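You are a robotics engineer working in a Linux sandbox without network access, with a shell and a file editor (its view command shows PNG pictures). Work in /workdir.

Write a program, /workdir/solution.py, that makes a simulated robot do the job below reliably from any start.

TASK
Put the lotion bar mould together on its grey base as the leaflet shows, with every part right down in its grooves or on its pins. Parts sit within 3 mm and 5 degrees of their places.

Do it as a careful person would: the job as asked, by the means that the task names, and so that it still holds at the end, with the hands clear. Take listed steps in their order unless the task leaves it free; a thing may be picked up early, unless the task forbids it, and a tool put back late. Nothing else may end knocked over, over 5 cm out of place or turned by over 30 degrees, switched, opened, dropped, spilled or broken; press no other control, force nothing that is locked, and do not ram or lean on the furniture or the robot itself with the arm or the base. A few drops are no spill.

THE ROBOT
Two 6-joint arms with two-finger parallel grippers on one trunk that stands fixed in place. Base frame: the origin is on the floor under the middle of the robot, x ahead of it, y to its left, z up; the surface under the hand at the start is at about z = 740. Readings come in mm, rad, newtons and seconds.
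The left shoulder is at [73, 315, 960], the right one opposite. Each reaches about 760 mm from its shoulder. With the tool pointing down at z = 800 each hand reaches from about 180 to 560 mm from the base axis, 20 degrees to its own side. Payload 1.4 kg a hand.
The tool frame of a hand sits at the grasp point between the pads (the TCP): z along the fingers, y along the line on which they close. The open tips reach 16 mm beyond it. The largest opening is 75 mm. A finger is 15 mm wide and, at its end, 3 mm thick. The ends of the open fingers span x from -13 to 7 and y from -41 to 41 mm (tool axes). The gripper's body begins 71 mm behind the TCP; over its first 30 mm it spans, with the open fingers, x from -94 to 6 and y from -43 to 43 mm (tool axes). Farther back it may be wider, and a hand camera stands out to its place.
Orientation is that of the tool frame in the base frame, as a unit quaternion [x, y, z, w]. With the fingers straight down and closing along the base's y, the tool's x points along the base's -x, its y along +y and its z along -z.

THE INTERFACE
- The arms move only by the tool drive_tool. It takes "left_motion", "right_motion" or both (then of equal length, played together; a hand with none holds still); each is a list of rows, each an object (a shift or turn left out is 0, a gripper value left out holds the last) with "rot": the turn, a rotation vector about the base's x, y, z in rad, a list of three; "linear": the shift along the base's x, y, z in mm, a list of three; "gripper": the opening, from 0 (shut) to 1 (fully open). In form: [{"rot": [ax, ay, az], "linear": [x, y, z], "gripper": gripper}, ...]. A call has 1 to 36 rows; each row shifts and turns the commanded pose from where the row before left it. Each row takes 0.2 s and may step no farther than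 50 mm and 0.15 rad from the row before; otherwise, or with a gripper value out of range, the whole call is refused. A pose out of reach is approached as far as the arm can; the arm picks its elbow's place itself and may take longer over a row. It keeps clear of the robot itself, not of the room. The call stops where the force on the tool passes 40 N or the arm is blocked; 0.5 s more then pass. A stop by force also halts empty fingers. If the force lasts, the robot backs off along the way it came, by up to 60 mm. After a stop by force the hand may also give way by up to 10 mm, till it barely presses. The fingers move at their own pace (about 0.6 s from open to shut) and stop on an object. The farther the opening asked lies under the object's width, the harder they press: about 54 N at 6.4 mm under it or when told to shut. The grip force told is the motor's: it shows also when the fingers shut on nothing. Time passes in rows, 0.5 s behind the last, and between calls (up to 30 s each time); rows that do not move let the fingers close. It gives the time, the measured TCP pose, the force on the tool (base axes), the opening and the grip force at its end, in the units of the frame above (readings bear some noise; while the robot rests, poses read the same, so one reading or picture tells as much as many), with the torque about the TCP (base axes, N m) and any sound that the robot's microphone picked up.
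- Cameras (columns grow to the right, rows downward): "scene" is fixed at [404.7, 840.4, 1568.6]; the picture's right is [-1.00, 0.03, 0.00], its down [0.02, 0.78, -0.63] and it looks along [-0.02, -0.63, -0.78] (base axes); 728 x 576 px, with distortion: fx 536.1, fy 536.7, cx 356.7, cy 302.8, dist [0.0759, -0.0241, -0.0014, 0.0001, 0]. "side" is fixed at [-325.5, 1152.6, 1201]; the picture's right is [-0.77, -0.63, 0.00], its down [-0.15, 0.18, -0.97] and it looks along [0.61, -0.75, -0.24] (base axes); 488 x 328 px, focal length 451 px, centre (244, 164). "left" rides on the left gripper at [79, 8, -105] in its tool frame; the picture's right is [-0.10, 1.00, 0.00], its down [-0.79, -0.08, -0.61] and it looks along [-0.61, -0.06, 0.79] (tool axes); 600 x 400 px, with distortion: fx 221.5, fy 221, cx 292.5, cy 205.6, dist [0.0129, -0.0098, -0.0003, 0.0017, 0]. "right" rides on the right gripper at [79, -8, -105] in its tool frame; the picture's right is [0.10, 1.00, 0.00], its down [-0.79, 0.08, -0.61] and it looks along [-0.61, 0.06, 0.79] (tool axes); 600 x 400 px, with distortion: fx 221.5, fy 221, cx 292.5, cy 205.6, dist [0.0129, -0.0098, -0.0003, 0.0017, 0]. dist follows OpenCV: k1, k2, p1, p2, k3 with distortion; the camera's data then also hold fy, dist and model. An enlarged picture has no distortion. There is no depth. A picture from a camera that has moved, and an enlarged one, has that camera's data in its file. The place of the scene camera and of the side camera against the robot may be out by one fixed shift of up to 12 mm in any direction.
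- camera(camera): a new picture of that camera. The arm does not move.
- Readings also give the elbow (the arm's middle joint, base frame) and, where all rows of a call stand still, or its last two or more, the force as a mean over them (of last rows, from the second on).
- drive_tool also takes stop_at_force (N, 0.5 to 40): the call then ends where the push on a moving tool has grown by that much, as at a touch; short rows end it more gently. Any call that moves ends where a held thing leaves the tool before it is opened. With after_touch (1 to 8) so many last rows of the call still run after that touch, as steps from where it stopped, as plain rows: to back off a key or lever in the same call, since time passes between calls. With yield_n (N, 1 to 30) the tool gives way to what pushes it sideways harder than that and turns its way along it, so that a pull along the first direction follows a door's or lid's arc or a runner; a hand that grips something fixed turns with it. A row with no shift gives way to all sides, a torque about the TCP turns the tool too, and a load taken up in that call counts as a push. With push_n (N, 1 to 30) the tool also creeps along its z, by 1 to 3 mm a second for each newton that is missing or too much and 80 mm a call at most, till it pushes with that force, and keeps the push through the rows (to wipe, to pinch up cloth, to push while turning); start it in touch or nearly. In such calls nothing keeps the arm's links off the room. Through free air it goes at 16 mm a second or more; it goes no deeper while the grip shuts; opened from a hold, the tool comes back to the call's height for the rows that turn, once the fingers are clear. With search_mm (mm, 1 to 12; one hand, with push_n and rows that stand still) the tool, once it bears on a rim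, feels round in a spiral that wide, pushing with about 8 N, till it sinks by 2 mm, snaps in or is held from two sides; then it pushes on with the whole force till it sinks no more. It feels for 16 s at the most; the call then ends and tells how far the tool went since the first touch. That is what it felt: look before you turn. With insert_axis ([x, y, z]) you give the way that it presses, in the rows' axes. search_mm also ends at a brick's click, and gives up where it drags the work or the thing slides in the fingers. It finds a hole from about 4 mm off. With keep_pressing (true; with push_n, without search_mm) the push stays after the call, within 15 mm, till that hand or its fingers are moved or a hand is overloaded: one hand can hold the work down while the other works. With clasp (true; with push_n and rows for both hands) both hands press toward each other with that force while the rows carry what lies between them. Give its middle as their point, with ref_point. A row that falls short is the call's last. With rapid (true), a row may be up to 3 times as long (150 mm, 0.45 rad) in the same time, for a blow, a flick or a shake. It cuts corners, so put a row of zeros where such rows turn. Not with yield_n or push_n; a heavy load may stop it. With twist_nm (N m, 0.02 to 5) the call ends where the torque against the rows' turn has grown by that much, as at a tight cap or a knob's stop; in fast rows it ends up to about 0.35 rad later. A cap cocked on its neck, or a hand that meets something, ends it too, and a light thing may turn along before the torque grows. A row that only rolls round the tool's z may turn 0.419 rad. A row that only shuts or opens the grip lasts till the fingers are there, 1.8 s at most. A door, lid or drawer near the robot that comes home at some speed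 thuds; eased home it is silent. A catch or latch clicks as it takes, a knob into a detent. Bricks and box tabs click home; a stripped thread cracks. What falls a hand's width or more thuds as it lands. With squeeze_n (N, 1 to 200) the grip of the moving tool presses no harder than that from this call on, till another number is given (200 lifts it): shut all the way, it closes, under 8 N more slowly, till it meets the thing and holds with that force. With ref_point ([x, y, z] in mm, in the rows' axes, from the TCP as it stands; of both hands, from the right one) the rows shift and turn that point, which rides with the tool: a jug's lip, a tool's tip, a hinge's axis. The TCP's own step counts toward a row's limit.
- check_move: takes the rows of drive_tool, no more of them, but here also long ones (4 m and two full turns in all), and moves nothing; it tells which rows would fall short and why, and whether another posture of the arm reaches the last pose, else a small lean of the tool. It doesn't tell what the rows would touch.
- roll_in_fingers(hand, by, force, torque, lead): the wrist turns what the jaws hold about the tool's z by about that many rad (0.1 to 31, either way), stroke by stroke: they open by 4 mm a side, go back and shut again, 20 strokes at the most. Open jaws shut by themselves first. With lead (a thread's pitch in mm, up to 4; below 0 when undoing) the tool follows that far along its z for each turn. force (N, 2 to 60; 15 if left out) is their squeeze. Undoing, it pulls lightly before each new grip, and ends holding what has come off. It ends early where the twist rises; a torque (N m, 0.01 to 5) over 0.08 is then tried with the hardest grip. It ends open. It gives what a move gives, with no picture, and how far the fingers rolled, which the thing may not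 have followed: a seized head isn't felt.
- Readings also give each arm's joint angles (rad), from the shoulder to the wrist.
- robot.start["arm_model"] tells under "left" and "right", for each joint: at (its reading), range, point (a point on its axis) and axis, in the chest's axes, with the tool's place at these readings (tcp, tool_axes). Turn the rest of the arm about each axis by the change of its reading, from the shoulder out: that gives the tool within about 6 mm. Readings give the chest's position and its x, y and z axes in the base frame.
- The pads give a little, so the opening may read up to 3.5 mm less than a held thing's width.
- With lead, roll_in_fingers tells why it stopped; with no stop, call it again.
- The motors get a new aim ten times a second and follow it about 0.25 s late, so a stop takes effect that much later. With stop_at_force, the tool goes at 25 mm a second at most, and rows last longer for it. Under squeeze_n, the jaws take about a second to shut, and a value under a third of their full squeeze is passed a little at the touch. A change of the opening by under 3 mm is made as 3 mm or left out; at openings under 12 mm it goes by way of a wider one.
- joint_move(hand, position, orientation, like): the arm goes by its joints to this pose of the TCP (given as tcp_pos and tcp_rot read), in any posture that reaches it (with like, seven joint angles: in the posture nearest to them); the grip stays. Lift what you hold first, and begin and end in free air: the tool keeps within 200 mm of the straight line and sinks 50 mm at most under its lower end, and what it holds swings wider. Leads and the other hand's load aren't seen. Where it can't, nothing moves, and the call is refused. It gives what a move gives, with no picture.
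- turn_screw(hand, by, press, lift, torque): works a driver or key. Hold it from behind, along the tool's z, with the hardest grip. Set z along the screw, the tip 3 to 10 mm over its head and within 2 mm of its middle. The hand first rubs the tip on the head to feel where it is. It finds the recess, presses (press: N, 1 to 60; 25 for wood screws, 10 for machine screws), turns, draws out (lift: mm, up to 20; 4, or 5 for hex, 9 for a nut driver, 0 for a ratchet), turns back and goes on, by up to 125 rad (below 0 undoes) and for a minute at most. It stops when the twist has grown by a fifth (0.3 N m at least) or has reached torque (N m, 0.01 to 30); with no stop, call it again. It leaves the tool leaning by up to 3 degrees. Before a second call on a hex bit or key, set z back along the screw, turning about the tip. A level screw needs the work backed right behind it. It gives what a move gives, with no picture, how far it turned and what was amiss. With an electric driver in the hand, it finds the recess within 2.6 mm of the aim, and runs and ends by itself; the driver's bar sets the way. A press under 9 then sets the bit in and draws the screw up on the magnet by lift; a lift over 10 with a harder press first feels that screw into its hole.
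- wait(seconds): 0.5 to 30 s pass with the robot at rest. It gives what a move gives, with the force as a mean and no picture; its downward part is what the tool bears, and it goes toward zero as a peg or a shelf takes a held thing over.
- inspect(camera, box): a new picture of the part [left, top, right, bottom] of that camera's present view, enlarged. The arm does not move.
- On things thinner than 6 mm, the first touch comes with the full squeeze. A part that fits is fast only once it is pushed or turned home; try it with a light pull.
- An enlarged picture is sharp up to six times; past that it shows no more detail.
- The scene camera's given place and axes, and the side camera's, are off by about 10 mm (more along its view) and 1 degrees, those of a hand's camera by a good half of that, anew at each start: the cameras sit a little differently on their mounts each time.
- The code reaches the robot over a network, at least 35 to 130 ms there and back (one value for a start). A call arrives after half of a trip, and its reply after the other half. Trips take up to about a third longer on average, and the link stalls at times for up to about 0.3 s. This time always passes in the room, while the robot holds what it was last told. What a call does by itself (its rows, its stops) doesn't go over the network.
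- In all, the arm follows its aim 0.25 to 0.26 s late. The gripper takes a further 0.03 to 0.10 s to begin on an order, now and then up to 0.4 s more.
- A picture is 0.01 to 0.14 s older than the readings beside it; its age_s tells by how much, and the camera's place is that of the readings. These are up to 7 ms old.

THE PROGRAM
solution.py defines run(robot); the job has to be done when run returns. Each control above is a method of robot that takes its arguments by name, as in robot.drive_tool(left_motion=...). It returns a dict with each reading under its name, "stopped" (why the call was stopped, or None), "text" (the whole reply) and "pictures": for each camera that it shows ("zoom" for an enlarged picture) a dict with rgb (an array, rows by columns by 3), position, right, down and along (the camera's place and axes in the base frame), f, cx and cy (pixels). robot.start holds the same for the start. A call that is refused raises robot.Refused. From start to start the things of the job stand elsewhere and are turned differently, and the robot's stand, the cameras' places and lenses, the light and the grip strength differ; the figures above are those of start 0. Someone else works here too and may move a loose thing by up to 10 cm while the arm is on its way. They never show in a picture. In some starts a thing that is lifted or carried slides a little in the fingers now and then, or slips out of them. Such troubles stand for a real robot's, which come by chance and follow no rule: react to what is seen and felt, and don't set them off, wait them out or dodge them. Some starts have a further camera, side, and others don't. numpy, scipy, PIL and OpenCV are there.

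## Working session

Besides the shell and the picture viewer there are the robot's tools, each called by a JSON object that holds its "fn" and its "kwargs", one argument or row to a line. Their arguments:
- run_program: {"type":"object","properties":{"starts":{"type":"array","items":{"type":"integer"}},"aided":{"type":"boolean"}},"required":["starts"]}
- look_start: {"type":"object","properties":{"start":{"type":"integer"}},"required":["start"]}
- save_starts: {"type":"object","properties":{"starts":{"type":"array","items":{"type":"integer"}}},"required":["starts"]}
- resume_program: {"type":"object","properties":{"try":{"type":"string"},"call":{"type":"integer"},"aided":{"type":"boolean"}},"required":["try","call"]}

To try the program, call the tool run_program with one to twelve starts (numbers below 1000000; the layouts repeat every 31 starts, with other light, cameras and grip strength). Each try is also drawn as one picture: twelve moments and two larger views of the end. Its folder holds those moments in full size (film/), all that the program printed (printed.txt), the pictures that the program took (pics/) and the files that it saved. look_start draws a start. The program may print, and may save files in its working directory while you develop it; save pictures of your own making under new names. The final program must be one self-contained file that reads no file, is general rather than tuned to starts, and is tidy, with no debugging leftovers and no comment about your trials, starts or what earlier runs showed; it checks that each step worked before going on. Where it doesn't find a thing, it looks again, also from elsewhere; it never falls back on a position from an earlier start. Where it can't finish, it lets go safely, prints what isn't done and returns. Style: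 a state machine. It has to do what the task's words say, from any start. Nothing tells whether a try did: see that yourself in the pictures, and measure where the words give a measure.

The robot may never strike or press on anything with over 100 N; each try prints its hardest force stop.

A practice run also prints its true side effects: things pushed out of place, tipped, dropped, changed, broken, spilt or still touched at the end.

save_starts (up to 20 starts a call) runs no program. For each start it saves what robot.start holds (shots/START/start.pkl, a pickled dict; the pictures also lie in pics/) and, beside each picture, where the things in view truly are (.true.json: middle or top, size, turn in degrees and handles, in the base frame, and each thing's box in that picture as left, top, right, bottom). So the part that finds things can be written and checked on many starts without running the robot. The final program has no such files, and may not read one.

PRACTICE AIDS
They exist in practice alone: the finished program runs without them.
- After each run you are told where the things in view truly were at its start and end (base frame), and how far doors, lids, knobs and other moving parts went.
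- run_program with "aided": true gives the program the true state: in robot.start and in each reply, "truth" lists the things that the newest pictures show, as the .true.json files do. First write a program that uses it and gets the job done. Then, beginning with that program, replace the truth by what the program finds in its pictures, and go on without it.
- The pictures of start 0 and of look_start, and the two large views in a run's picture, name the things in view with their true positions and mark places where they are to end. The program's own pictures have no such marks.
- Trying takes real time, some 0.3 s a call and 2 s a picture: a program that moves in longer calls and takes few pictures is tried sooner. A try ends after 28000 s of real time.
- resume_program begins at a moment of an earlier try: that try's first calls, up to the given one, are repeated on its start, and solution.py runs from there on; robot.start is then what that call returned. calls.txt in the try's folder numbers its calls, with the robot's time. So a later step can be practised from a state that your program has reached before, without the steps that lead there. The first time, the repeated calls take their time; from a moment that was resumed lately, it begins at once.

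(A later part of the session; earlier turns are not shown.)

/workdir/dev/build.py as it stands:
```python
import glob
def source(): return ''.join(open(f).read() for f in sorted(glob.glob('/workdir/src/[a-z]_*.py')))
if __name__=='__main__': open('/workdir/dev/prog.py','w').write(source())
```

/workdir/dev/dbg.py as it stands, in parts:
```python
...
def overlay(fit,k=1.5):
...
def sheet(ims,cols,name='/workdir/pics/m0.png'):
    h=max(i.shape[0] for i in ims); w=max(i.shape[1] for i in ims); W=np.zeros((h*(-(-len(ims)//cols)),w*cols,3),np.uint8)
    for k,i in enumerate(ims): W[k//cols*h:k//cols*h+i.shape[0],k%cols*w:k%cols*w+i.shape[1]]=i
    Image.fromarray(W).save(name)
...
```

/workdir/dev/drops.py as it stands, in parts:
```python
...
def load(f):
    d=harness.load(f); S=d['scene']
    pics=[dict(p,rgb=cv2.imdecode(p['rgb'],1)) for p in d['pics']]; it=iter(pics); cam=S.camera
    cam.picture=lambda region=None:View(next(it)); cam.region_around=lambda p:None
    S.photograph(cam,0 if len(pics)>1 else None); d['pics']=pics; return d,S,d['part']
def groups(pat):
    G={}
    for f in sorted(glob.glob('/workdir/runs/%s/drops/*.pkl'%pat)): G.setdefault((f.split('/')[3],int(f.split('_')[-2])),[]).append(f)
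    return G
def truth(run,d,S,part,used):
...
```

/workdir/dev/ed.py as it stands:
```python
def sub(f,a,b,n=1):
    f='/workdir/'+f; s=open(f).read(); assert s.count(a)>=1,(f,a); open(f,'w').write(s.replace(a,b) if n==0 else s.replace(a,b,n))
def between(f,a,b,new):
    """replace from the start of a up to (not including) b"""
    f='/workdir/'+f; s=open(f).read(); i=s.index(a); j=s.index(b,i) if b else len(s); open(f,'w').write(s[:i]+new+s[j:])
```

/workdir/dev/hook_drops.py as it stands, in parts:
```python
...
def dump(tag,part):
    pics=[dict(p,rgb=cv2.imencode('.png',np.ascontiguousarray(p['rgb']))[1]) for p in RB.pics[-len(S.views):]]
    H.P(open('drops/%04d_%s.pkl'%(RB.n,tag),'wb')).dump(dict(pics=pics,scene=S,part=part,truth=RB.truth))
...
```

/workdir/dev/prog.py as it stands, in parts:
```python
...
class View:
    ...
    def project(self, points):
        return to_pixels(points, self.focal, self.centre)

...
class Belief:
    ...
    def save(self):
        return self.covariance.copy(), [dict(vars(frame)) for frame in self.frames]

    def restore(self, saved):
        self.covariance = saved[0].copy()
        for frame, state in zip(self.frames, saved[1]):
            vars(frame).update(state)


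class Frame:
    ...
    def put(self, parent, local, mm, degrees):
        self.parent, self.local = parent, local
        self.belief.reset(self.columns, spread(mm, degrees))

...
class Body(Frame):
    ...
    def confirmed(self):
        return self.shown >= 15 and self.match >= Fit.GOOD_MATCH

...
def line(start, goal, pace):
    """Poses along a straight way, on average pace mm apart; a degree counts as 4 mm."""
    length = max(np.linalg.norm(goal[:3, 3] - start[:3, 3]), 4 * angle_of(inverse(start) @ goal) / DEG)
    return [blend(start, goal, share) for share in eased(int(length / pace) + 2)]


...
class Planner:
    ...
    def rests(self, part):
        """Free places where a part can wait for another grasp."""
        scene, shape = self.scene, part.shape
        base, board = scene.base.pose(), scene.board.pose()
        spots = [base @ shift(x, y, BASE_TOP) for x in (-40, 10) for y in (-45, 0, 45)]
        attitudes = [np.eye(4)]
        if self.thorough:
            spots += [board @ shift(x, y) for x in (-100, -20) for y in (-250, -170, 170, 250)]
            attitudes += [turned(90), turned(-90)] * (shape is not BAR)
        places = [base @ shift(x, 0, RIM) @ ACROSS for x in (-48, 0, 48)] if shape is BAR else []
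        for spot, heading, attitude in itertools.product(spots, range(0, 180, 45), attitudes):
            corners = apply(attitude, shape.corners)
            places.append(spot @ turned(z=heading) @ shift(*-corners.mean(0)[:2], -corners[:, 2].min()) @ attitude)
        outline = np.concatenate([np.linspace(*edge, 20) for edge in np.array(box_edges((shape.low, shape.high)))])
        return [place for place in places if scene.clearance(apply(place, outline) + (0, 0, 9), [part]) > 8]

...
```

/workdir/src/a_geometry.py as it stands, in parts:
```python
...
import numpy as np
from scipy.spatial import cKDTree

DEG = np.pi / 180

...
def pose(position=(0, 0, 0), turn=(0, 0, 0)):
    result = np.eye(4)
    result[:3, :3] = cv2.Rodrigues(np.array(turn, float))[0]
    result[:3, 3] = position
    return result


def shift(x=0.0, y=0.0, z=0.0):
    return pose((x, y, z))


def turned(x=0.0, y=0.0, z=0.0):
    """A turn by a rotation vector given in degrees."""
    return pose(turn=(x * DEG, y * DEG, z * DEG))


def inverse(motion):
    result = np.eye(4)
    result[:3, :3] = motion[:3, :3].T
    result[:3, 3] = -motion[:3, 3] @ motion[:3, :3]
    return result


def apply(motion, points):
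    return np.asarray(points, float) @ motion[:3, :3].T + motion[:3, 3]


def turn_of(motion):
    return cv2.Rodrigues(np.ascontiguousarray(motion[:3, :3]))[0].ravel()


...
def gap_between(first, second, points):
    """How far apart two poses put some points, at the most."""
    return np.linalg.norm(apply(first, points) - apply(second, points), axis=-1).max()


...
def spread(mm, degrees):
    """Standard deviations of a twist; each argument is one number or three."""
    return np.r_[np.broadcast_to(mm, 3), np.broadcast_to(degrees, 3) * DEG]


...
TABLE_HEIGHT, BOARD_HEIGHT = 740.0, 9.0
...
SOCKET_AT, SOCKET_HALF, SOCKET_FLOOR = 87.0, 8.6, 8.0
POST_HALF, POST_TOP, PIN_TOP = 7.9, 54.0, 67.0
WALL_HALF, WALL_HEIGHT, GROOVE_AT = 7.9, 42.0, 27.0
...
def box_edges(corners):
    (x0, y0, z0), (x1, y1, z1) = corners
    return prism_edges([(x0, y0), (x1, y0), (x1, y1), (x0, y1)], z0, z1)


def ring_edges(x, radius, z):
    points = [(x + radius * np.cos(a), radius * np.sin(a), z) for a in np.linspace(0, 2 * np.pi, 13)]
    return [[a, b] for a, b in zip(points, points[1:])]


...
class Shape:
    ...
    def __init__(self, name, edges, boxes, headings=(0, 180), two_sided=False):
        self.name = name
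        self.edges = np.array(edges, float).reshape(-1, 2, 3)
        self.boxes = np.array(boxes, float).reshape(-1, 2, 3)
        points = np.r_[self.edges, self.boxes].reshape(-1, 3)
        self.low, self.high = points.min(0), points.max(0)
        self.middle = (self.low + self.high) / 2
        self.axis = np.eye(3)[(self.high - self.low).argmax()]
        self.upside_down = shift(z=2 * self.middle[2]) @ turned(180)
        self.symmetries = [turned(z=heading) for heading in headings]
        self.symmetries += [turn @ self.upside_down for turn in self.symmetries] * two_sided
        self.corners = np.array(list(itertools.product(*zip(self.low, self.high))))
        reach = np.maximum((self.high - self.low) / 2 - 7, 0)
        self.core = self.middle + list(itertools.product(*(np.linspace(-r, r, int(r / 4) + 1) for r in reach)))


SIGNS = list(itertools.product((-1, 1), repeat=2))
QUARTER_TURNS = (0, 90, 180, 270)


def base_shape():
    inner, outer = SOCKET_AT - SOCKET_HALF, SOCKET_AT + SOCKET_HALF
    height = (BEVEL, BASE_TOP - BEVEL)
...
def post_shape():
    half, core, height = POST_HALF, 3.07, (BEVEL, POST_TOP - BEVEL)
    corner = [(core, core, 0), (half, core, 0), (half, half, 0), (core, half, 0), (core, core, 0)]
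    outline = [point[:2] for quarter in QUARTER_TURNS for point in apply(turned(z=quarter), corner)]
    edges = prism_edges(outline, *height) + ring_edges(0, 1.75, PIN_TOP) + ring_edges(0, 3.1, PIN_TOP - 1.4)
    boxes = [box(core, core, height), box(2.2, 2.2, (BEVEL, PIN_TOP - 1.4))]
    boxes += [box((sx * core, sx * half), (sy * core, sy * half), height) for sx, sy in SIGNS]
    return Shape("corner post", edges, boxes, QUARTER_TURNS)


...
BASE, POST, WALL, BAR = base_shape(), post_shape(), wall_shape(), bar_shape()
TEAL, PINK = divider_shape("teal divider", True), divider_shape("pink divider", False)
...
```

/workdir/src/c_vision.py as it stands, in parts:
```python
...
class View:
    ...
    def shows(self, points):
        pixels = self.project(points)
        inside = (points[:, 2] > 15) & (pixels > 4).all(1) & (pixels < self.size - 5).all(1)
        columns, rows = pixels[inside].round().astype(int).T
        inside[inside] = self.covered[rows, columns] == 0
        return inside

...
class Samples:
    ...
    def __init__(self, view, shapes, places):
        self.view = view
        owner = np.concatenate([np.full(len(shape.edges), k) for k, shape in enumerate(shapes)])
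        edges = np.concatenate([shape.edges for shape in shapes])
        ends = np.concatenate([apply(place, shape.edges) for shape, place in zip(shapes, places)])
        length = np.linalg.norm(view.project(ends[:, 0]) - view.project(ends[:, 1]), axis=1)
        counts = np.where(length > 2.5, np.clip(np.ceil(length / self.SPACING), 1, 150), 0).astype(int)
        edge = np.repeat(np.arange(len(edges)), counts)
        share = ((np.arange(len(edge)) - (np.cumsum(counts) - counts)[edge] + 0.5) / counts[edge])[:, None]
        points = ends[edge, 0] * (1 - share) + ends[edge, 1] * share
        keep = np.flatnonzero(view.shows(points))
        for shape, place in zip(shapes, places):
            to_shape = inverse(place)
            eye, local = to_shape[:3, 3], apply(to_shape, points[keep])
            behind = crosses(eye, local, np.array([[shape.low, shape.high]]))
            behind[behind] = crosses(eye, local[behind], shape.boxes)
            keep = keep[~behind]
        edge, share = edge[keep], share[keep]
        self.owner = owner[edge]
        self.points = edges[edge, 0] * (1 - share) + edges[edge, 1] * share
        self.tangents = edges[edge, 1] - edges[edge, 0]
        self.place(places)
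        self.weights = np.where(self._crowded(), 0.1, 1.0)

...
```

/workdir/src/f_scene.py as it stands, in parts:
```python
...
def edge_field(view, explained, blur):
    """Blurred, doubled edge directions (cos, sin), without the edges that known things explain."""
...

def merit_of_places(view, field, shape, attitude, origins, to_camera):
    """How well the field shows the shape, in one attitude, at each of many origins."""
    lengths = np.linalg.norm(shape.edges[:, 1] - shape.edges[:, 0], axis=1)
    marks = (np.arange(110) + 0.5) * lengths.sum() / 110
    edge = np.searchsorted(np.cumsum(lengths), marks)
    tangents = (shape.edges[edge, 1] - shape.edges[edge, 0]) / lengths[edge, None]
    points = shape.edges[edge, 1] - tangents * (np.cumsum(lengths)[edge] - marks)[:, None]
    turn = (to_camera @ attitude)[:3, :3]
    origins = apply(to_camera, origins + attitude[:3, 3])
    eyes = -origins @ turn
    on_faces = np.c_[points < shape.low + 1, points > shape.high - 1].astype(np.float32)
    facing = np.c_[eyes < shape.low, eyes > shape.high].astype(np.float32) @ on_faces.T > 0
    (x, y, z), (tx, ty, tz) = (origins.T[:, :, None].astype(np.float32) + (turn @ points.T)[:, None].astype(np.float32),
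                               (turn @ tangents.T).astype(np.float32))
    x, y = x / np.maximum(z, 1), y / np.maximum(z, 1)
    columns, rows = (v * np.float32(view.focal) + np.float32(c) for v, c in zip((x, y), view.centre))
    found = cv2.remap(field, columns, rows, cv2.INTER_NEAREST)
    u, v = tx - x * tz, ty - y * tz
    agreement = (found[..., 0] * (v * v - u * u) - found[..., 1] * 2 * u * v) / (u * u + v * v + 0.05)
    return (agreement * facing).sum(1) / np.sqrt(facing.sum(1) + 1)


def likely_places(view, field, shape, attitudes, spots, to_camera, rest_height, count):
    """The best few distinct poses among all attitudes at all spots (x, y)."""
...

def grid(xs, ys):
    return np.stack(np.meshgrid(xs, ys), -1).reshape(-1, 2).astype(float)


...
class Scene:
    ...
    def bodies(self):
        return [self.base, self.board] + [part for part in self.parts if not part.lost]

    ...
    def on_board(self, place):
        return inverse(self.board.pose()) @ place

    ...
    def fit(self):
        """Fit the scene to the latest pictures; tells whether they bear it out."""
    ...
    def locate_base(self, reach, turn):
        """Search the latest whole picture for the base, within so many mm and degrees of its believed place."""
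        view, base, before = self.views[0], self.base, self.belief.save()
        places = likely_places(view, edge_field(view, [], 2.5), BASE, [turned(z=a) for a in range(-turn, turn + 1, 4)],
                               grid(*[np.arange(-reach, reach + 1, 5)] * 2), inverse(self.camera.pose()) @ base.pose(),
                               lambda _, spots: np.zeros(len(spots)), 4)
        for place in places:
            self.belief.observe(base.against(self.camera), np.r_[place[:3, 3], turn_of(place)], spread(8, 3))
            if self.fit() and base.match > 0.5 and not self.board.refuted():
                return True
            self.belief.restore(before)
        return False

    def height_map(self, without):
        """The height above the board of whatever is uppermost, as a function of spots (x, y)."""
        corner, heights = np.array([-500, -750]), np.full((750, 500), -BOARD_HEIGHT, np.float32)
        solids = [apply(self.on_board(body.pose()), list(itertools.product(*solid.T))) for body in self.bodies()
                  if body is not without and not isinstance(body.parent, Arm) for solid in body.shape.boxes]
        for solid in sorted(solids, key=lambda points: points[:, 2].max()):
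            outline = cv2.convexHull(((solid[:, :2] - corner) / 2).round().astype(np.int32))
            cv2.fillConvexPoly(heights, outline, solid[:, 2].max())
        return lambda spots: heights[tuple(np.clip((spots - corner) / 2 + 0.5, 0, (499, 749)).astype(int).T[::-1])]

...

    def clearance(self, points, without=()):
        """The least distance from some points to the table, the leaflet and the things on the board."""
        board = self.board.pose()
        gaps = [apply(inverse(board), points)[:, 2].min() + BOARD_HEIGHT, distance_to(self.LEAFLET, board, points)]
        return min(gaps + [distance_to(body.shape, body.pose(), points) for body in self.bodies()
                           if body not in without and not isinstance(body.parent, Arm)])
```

View /workdir/pics/m0.png

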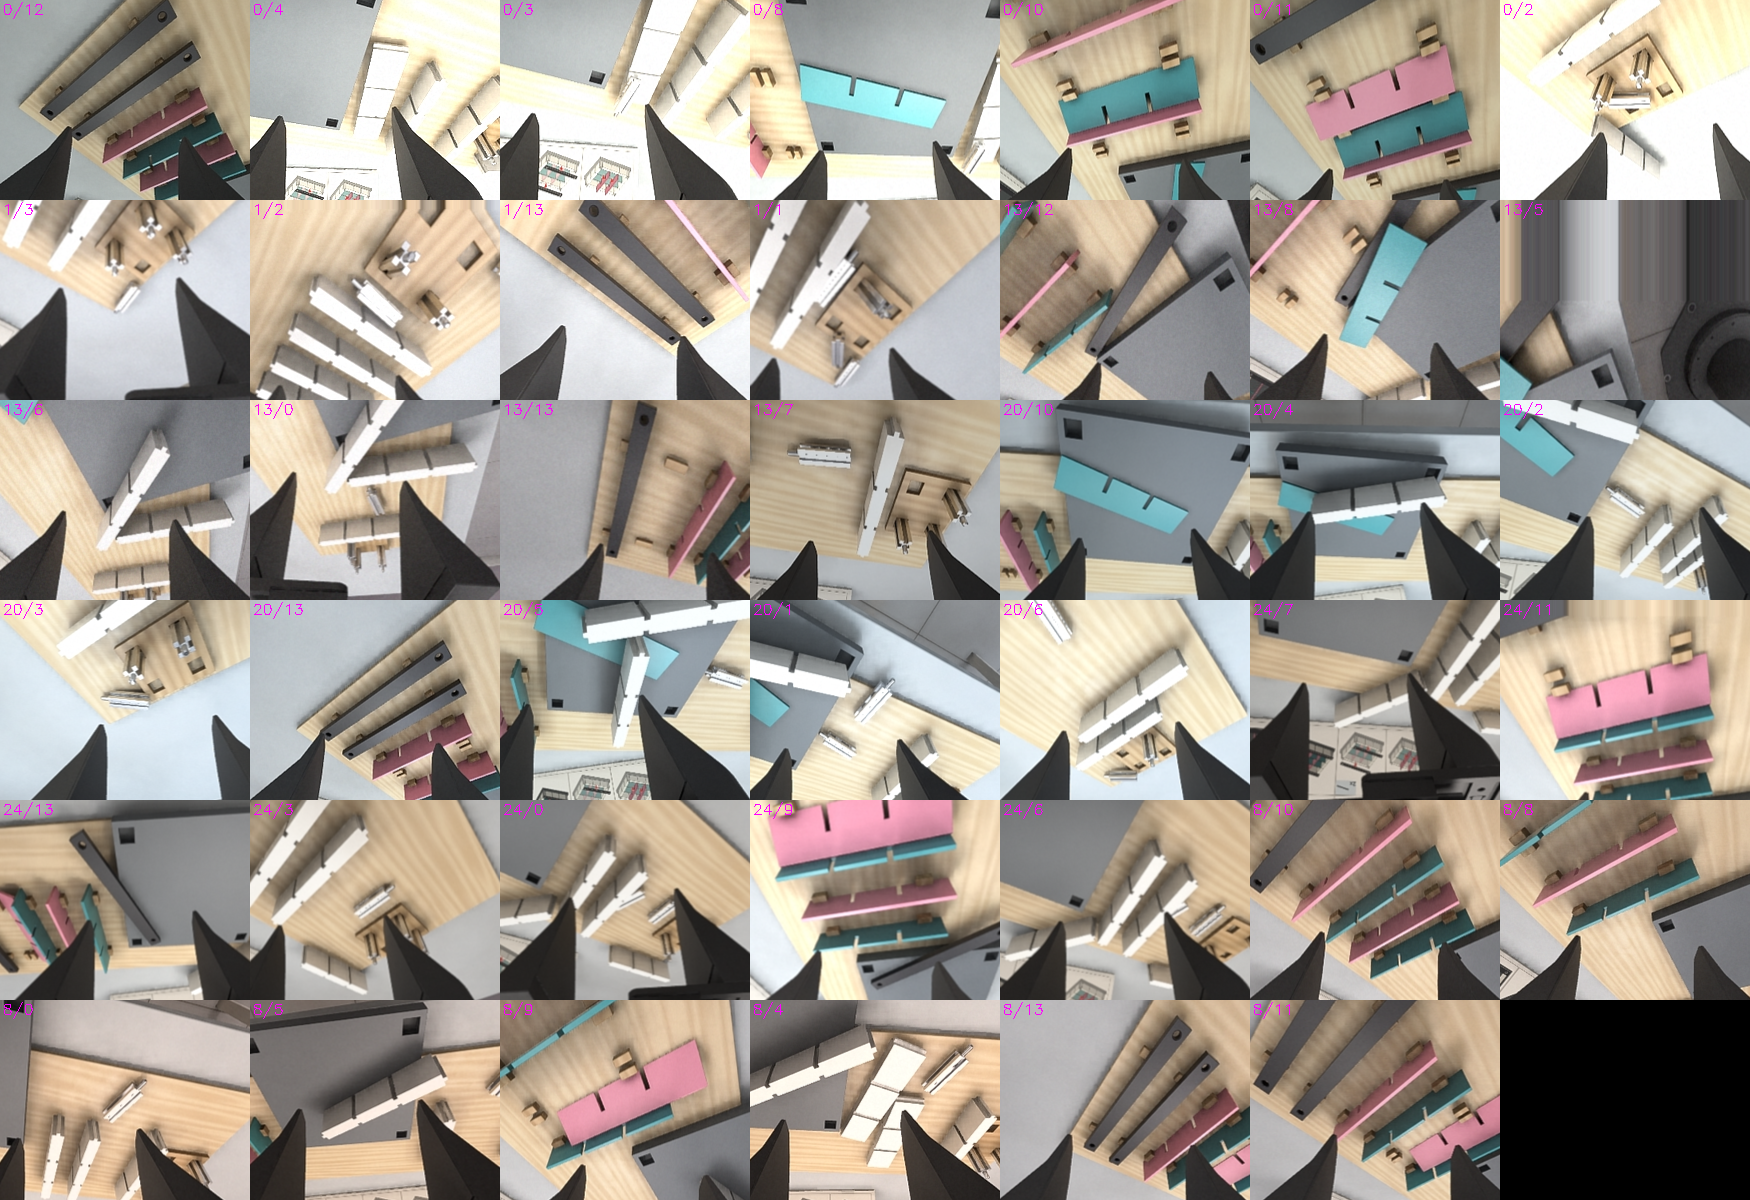

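```bash
cd /workdir; cat > /tmp/e3.py <<'E'
import sys; sys.path.insert(0,'/workdir/dev')
from ed import *
sub('src/a_geometry.py','from scipy.spatial import cKDTree\n','from scipy.spatial import cKDTree\nfrom scipy.spatial.transform import Rotation\n')
sub('src/a_geometry.py','''        self.core = self.middle + list(itertools.product(*(np.linspace(-r, r, int(r / 4) + 1) for r in reach)))
''','''        self.core = self.middle + list(itertools.product(*(np.linspace(-r, r, int(r / 4) + 1) for r in reach)))

    def edges_from(self, eye):
        """The edges, along with the outline of a post's round pin as it shows to an eye."""
        if self is not POST:
            return self.edges
        aside = PIN_RADIUS * np.array([-eye[1], eye[0]]) / (np.linalg.norm(eye[:2]) + 1e-9)
        return np.r_[self.edges, [[(*side, POST_TOP + 0.5), (*side, PIN_TOP - 1.4)] for side in (aside, -aside)]]
''')
sub('src/a_geometry.py','POST_HALF, POST_TOP, PIN_TOP = 7.9, 54.0, 67.0','POST_HALF, POST_TOP, PIN_TOP, PIN_RADIUS = 7.9, 54.0, 67.0, 3.1')
sub('src/a_geometry.py','ring_edges(0, 3.1, PIN_TOP','ring_edges(0, PIN_RADIUS, PIN_TOP')
between('src/c_vision.py','        owner = np.concatenate([np.full(len(shape.edges)','        length = np.linalg.norm(view','''        outlines = [shape.edges_from(inverse(place)[:3, 3]) for shape, place in zip(shapes, places)]
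        owner = np.repeat(np.arange(len(shapes)), list(map(len, outlines)))
        edges, ends = np.concatenate(outlines), np.concatenate(list(map(apply, places, outlines)))
''')
between('src/f_scene.py','def merit_of_places','def grid(','''class Template:
    """Tells how well an edge field shows a shape at many poses, given in some frame of reference."""

    MARKS = 100

    def __init__(self, view, field, shape, to_camera):
        self.view, self.field, self.shape, self.to_camera = view, field, shape, to_camera
        lengths = np.linalg.norm(shape.edges[:, 1] - shape.edges[:, 0], axis=1)
        marks = (np.arange(self.MARKS) + 0.5) * lengths.sum() / self.MARKS
        edge = np.searchsorted(np.cumsum(lengths), marks)
        self.tangents = (shape.edges[edge, 1] - shape.edges[edge, 0]) / lengths[edge, None]
        self.points = shape.edges[edge, 1] - self.tangents * (np.cumsum(lengths)[edge] - marks)[:, None]
        self.on_faces = np.c_[self.points < shape.low + 1, self.points > shape.high - 1].T.astype(np.float32)

    def merit(self, turns, origins):
        """turns holds one rotation matrix for each origin, or a single one for all."""
        turns, origins = self.to_camera[:3, :3] @ turns, apply(self.to_camera, origins)[:, :, None]
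        eyes = -(turns * origins).sum(1)
        facing = np.c_[eyes < self.shape.low, eyes > self.shape.high].astype(np.float32) @ self.on_faces > 0
        x, y, z = (origins.astype(np.float32) + (turns @ self.points.T).astype(np.float32)).transpose(1, 0, 2)
        tx, ty, tz = (turns @ self.tangents.T).astype(np.float32).transpose(1, 0, 2)
        x, y = x / np.maximum(z, 1), y / np.maximum(z, 1)
        columns, rows = (v * np.float32(self.view.focal) + np.float32(c) for v, c in zip((x, y), self.view.centre))
        found = cv2.remap(self.field, columns, rows, cv2.INTER_NEAREST)
        u, v = tx - x * tz, ty - y * tz
        agreement = (found[..., 0] * (v * v - u * u) - found[..., 1] * 2 * u * v) / (u * u + v * v + 0.05)
        return (agreement * facing).sum(1) / np.sqrt(facing.sum(1) + 1)

    def best_of(self, found, count, apart):
        """The best few distinct poses among pairs of merit and pose."""
        places = []
        for _, place in sorted(found, key=lambda entry: -entry[0]):
            if len(places) < count and all(gap_between(place, other, self.shape.corners) > apart for other in places):
                places.append(place)
        return places

    def scan(self, attitudes, spots, rest_height, count):
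        """The best poses among all attitudes at all spots (x, y)."""
        found = []
        for attitude in attitudes:
            origins = np.c_[spots, rest_height(attitude)] + attitude[:3, 3]
            merit = self.merit(attitude[None, :3, :3], origins)
            found += [(merit[k], shift(*origins[k] - attitude[:3, 3]) @ attitude) for k in np.argsort(-merit)[:8]]
        return self.best_of(found, count, 16)

    def refine(self, place, penalty, rng):
        """Improve a pose by random draws, widest where one picture tells the least. Returns merit and pose."""
        middle, axis = apply(place, self.shape.middle), place[:3, :3] @ self.shape.axis
        sight = middle - inverse(self.to_camera)[:3, 3]
        sight /= np.linalg.norm(sight)
        aside = np.cross(axis, sight)
        covariance = np.diag(spread(2.5, 300 / np.linalg.norm(self.shape.high - self.shape.low)) ** 2)
        covariance[:3, :3] += 9 ** 2 * np.outer(sight, sight) + 5 ** 2 * np.outer(axis, axis)
        covariance[3:, 3:] += (14 * DEG) ** 2 * np.outer(axis, axis) + (9 * DEG) ** 2 * np.outer(aside, aside)
        mean = np.zeros(6)
        for _ in range(7):
            draws = np.r_[[mean], rng.multivariate_normal(mean, covariance, 300)]
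            turns = Rotation.from_rotvec(draws[:, 3:]).as_matrix() @ place[:3, :3]
            origins = middle + draws[:, :3] - turns @ self.shape.middle
            merit = self.merit(turns, origins) - penalty(turns, origins)
            order = np.argsort(-merit)
            mean, covariance = draws[order[:4]].mean(0), 0.8 * np.cov(draws[order[:30]].T) + 0.2 * covariance
        return merit[order[0]], pose(origins[order[0]], turn_of(turns[order[0]]))


def attitudes_of(shape):
    """Ways in which a part may have come to rest, each with its middle over the origin."""
    if shape is POST:
        turns = [turned(z=heading) @ turned(y=pitch) for pitch, step, end in ((0, 15, 90), (90, 10, 180), (40, 20, 360))
                 for heading in range(0, end, step)]
    else:
        rolls = range(0, 180, 30 if shape in (TEAL, PINK) else 45)
        turns = [turned(z=heading) @ turned(roll) for roll in rolls for heading in range(0, 180, 5)]
    return [turn @ shift(*-shape.middle) for turn in turns]


def lookalikes(shape):
    """Moves that keep a part's rough outline but not its details."""
    if shape is POST:
        return [shift(z=POST_TOP) @ turned(180)]
    return [shape.upside_down] if shape in (TEAL, PINK) else []


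''')
between('src/f_scene.py','        places = likely_places(view, edge_field(view, [], 2.5)','        for place in places:','''        template = Template(view, edge_field(view, [], 2.5), BASE, inverse(self.camera.pose()) @ base.pose())
        spots = grid(*[np.arange(-reach, reach + 1, 5)] * 2)
        places = template.scan([turned(z=a) for a in range(-turn, turn + 1, 4)], spots, lambda _: np.zeros(len(spots)), 4)
''')
between('src/f_scene.py','    def height_map','    def clearance','''    def height_map(self):
        """The height above the board of whatever is uppermost, as a function of points."""
        corner, heights = np.array([-500, -750]), np.full((750, 500), -BOARD_HEIGHT, np.float32)
        solids = [apply(self.on_board(body.pose()), list(itertools.product(*solid.T))) for body in self.bodies()
                  if body.parent not in self.arms for solid in body.shape.boxes]
        for solid in sorted(solids, key=lambda points: points[:, 2].max()):
            outline = cv2.convexHull(((solid[:, :2] - corner) / 2).round().astype(np.int32))
            cv2.fillConvexPoly(heights, outline, solid[:, 2].max())

        def height_at(points):
            columns, rows = np.moveaxis(np.clip((points[..., :2] - corner) / 2 + 0.5, 0, (499, 749)).astype(int), -1, 0)
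            return heights[rows, columns]
        return height_at

    def candidates(self, shape):
        """Poses on the board at which the last picture shows edges of a shape that nothing known explains."""
        view, samples = self.views[-1], self.latest.samples[-1]
        to_camera = inverse(self.on_board(self.camera.pose()))
        spots = grid(np.arange(-240, 240, 4.5), np.arange(-560, 600, 4.5))
        seen = apply(to_camera, np.c_[spots, np.full(len(spots), 20)])
        shown = view.shows(seen) & (np.linalg.norm(seen, axis=1) < 1.35 * view.focal)
        if not shown.any():
            return []
        spots, height_at = spots[shown], self.height_map()
        known = np.array([body.confirmed() for body in self.latest.bodies])[samples.owner]
        field = edge_field(view, zip(samples.pixels[known], samples.normals[known]),
                           max(2.0, 2.3 * view.focal / np.median(seen[shown, 2])))
        hull = np.concatenate([np.linspace(*edge, 14) for edge in np.array(box_edges(shape.boxes.reshape(-1, 3)[[0, 0]] * 0 + (shape.low, shape.high)))
                               if (edge[1] - edge[0]) @ shape.axis])

        def rest_height(attitude):
            middles = apply(attitude, shape.middle + np.outer((-0.3, 0, 0.3), shape.high * shape.axis))
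            return np.median([height_at(spots + middle[:2]) for middle in middles], 0) - apply(attitude, shape.corners)[:, 2].min()

        def unsupported(turns, origins):
            points = origins[:, None] + hull @ turns.transpose(0, 2, 1)
            gaps = points[..., 2] - height_at(points)
            return 0.08 * np.maximum(gaps.min(1) - 2, 0) + 0.3 * np.clip(-gaps - 1.5, 0, 6).mean(1)

        template, rng = Template(view, field, shape, to_camera), np.random.default_rng(0)
        seeds = template.scan(attitudes_of(shape), spots, rest_height, 40)
        return template.best_of([template.refine(seed, unsupported, rng) for seed in seeds], 8, 6)

    def trial(self, part, place):
        """Fit a part from a first guess, without keeping the result. Returns a score and the fitted pose."""
        before = self.belief.save()
        part.put(self.board, place, 2.5, 2.5 + 3 * part.shape.axis)
        part.lost = False
        fits = self.fit() and part.match > 0.55 and self.clearance(apply(part.pose(), part.shape.core), [part]) > 0
        result = (part.match - 0.4) * np.sqrt(part.shown) * fits, part.local
        self.belief.restore(before)
        return result

    def find(self, part):
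        """Search the last picture for a lost part."""
        guesses = [self.on_board(part.pose())] + self.candidates(part.shape)
        trials = sorted((self.trial(part, guess) for guess in guesses), key=lambda trial: -trial[0])
        trials += [self.trial(part, place @ change) for _, place in trials[:3] for change in lookalikes(part.shape)]
        score, place = max(trials, key=lambda trial: trial[0])
        if score > 1.5:
            part.put(self.board, place, 2, 2)
            part.lost = False
        self.fit()
        return not part.lost

''')
sub('src/f_scene.py','shape.boxes.reshape(-1, 3)[[0, 0]] * 0 + (shape.low, shape.high)','(shape.low, shape.high)')
E
python3 /tmp/e3.py; cat > dev/t_find.py <<'E'
from drops import *
used={}; known={}; ims=[]; sel=sys.argv[2:]
for (run,k),fs in groups(sys.argv[1]).items():
    d,S,part=load(fs[0]); c,t=truth(run,d,S,part,used.setdefault((run,part.shape),[]))
    if t is None or c[2]<-100: continue
    used[run,part.shape].append(c); out=[]; kf='/tmp/known_%s_%d.pkl'%(run,k)
    if sel and '%s/%d'%(run[9:],k) not in sel:
        if os.path.exists(kf): known[run,k]=pickle.load(open(kf,'rb'))
        continue
    for f in fs:
        d,S,part=load(f); t0=time.time()
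        for (r,j),pl in known.items():
            if r==run and j!=k: S.parts[j].put(S.board,pl,1,1); S.parts[j].lost=False
        S.fit(); ok=S.find(part); z=apply(part.local,part.shape.corners)[:,2]
        e=np.linalg.norm(apply(part.local,part.shape.middle)-c); tilt=np.arccos(part.local[2,2])/DEG
        good=ok and e<4 and min(abs(tilt-t['tilt']),abs(180-tilt-t['tilt']) if part.shape in(WALL,BAR) else 99)<7
        out.append('%s e%.0f t%.0f %.2f/%d %.0fs'%('OK ' if good else 'BAD' if ok else '---',e,tilt,part.match,part.shown,time.time()-t0) if ok else '---')
        if good and ('scene' not in f or (run,k) not in known): known[run,k]=part.local; pickle.dump(part.local,open(kf,'wb'))
        if sel: ims.append(overlay(S.latest,1.0)[-1])
    print(run[9:]+'/%d'%k,part.shape.name[:6],'tilt',t['tilt'],'|',' | '.join(out),flush=True)
if ims: sheet(ims,3)
E
python3 dev/build.py; cd dev; (python3 t_find.py '023_start[01]*' > /tmp/f0.txt 2>&1 &); python3 t_find.py '023_start[28]*' > /tmp/f1.txt 2>&1; sleep 3; cat /tmp/f0.txt /tmp/f1.txt
```

```text
0/12 lock b tilt 0 | BAD e6 t141 0.94/85 6s | OK  e1 t180 0.86/127 3s | OK  e1 t2 0.99/201 3s
0/4 wall tilt 90 | BAD e7 t90 0.96/239 4s | --- | OK  e2 t91 0.92/125 4s
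0/3 corner tilt 90 | BAD e15 t103 0.57/275 3s | --- | ---
0/8 teal d tilt 90 | BAD e59 t160 0.67/63 7s | --- | OK  e1 t90 0.99/156 4s
0/10 teal d tilt 60 | --- | --- | ---
0/11 pink d tilt 65 | --- | --- | BAD e47 t121 0.98/177 3s
0/2 corner tilt 90 | BAD e127 t7 0.70/154 2s | BAD e3 t83 0.75/145 2s | BAD e24 t129 0.47/116 2s
1/3 corner tilt 90 | --- | --- | BAD e14 t85 0.49/113 2s
1/2 corner tilt 90 | --- | ---
1/13 lock b tilt 0 | BAD e13 t148 1.00/223 4s | OK  e0 t0 0.98/203 3s
1/1 corner tilt 15 | --- | --- | BAD e138 t95 0.43/105 2s
13/12 lock b tilt 180 | OK  e2 t179 0.96/181 3s | OK  e2 t179 0.96/185 3s | BAD e3 t11 0.85/244 3s
13/8 teal d tilt 90 | BAD e50 t135 0.72/75 7s | --- | ---
13/6 wall tilt 0 | OK  e2 t0 0.87/276 5s | OK  e1 t0 0.85/305 3s | ---
13/0 corner tilt 90 | BAD e8 t92 0.84/62 3s | --- | ---
13/13 lock b tilt 0 | BAD e7 t2 0.99/290 5s | OK  e2 t1 0.98/209 3s | OK  e1 t177 0.89/256 3s
13/7 wall tilt 0 | BAD e8 t179 0.93/317 5s | OK  e1 t0 0.88/264 3s | OK  e0 t0 0.90/223 3s
20/10 teal d tilt 90 | OK  e3 t90 0.96/122 6s | --- | OK  e1 t90 0.98/124 6s
20/4 wall tilt 3 | BAD e5 t3 0.98/164 4s | OK  e1 t3 0.96/192 3s | OK  e1 t3 0.97/215 3s
20/2 corner tilt 90 | BAD e9 t92 0.55/145 3s | OK  e2 t94 0.57/171 3s | ---
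20/3 corner tilt 99 | BAD e21 t67 0.62/154 3s | OK  e1 t98 0.82/52 2s | ---
20/13 lock b tilt 0 | BAD e91 t11 0.66/270 5s | OK  e0 t1 0.87/168 3s | BAD e8 t2 0.98/213 3s
20/5 wall tilt 3 | OK  e1 t3 0.97/271 5s | --- | OK  e0 t2 0.95/166 3s
20/1 corner tilt 90 | BAD e18 t72 0.53/272 3s | BAD e17 t51 0.58/227 2s | ---
20/6 wall tilt 0 | OK  e2 t1 0.95/287 5s | OK  e0 t0 0.85/224 3s | OK  e0 t1 0.91/261 3s
24/7 wall tilt 180 | --- | --- | ---
24/11 pink d tilt 58 | BAD e14 t57 0.79/113 6s | BAD e9 t57 0.66/124 4s | ---
24/13 lock b tilt 0 | BAD e2 t20 0.49/214 4s | BAD e6 t4 0.90/159 3s | OK  e1 t1 0.84/168 3s
24/3 corner tilt 90 | --- | --- | BAD e18 t65 0.53/222 2s
24/0 corner tilt 90 | BAD e64 t118 0.48/174 3s | --- | BAD e66 t95 0.62/36 2s
24/9 pink d tilt 0 | BAD e28 t29 0.90/147 7s | BAD e47 t176 0.98/172 4s | ---
24/6 wall tilt 0 | BAD e145 t0 0.98/178 5s | --- | OK  e0 t1 0.86/198 3s
8/10 teal d tilt 0 | --- | OK  e0 t0 0.92/182 4s | OK  e1 t0 0.95/183 4s
8/8 teal d tilt 0 | --- | --- | ---
8/0 corner tilt 90 | BAD e10 t133 0.52/344 3s | BAD e14 t97 0.63/205 2s | BAD e13 t80 0.62/227 2s
8/5 wall tilt 0 | BAD e4 t0 0.99/173 3s | OK  e1 t0 0.97/199 2s | OK  e0 t0 0.95/257 3s
8/9 pink d tilt 58 | BAD e41 t136 0.66/162 6s | OK  e1 t59 0.78/143 3s | ---
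8/4 wall tilt 90 | BAD e86 t91 0.65/202 3s | BAD e86 t90 0.97/193 2s | BAD e85 t90 0.92/80 3s
8/13 lock b tilt 0 | BAD e11 t139 0.76/227 3s | OK  e0 t0 0.95/205 2s | OK  e0 t177 0.93/194 3s
8/11 pink d tilt 0 | --- | BAD e18 t31 0.74/100 4s | ---
```

```bash
cd /workdir/dev; cat > v_find.py <<'E'
from drops import *
used={}; known={}; ims=[]; sel=sys.argv[2:]
for (run,k),fs in groups(sys.argv[1]).items():
    kf='/tmp/known_%s_%d.pkl'%(run,k)
    if '%s/%d'%(run[9:],k) in sel:
      for f in fs:
        d,S,part=load(f); c,t=truth(run,*load(fs[0]),[])
        for (r,j),pl in known.items():
            if r==run and j!=k: S.parts[j].put(S.board,pl,1,1); S.parts[j].lost=False
        S.fit(); keep=[]; ef=prog.edge_field; prog.edge_field=lambda *a:(keep.append(ef(*a)),keep[-1])[1]; cs=S.candidates(part.shape); prog.edge_field=ef
        v=S.views[-1]; im=d['pics'][-1]['rgb'].copy(); T=inverse(S.on_board(S.camera.pose()))
        fi=np.repeat((np.linalg.norm(keep[0],axis=2)*255).astype(np.uint8)[...,None],3,2)
        for n,pl in enumerate(cs[:5]):
            for e in box_edges((part.shape.low,part.shape.high)):
                u=v.project(apply(T@pl,e)).round().astype(int); cv2.line(fi,tuple(u[0]),tuple(u[1]),(255,0,0) if n==0 else (0,120,255),1)
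        u=v.project(apply(T,[c]))[0].round().astype(int); cv2.circle(fi,tuple(u),4,(0,255,0),-1)
        ims+=[cv2.resize(x,None,fx=400/len(x),fy=400/len(x),interpolation=cv2.INTER_AREA) for x in(im,fi)]
    if os.path.exists(kf): known[run,k]=pickle.load(open(kf,'rb'))
sheet([cv2.resize(i,None,fx=.55,fy=.55,interpolation=cv2.INTER_AREA) for i in ims],6)
E
python3 v_find.py '023_*' 1/3 13/0 24/3 8/0 8/8 24/7
```

```text
(no output)
```

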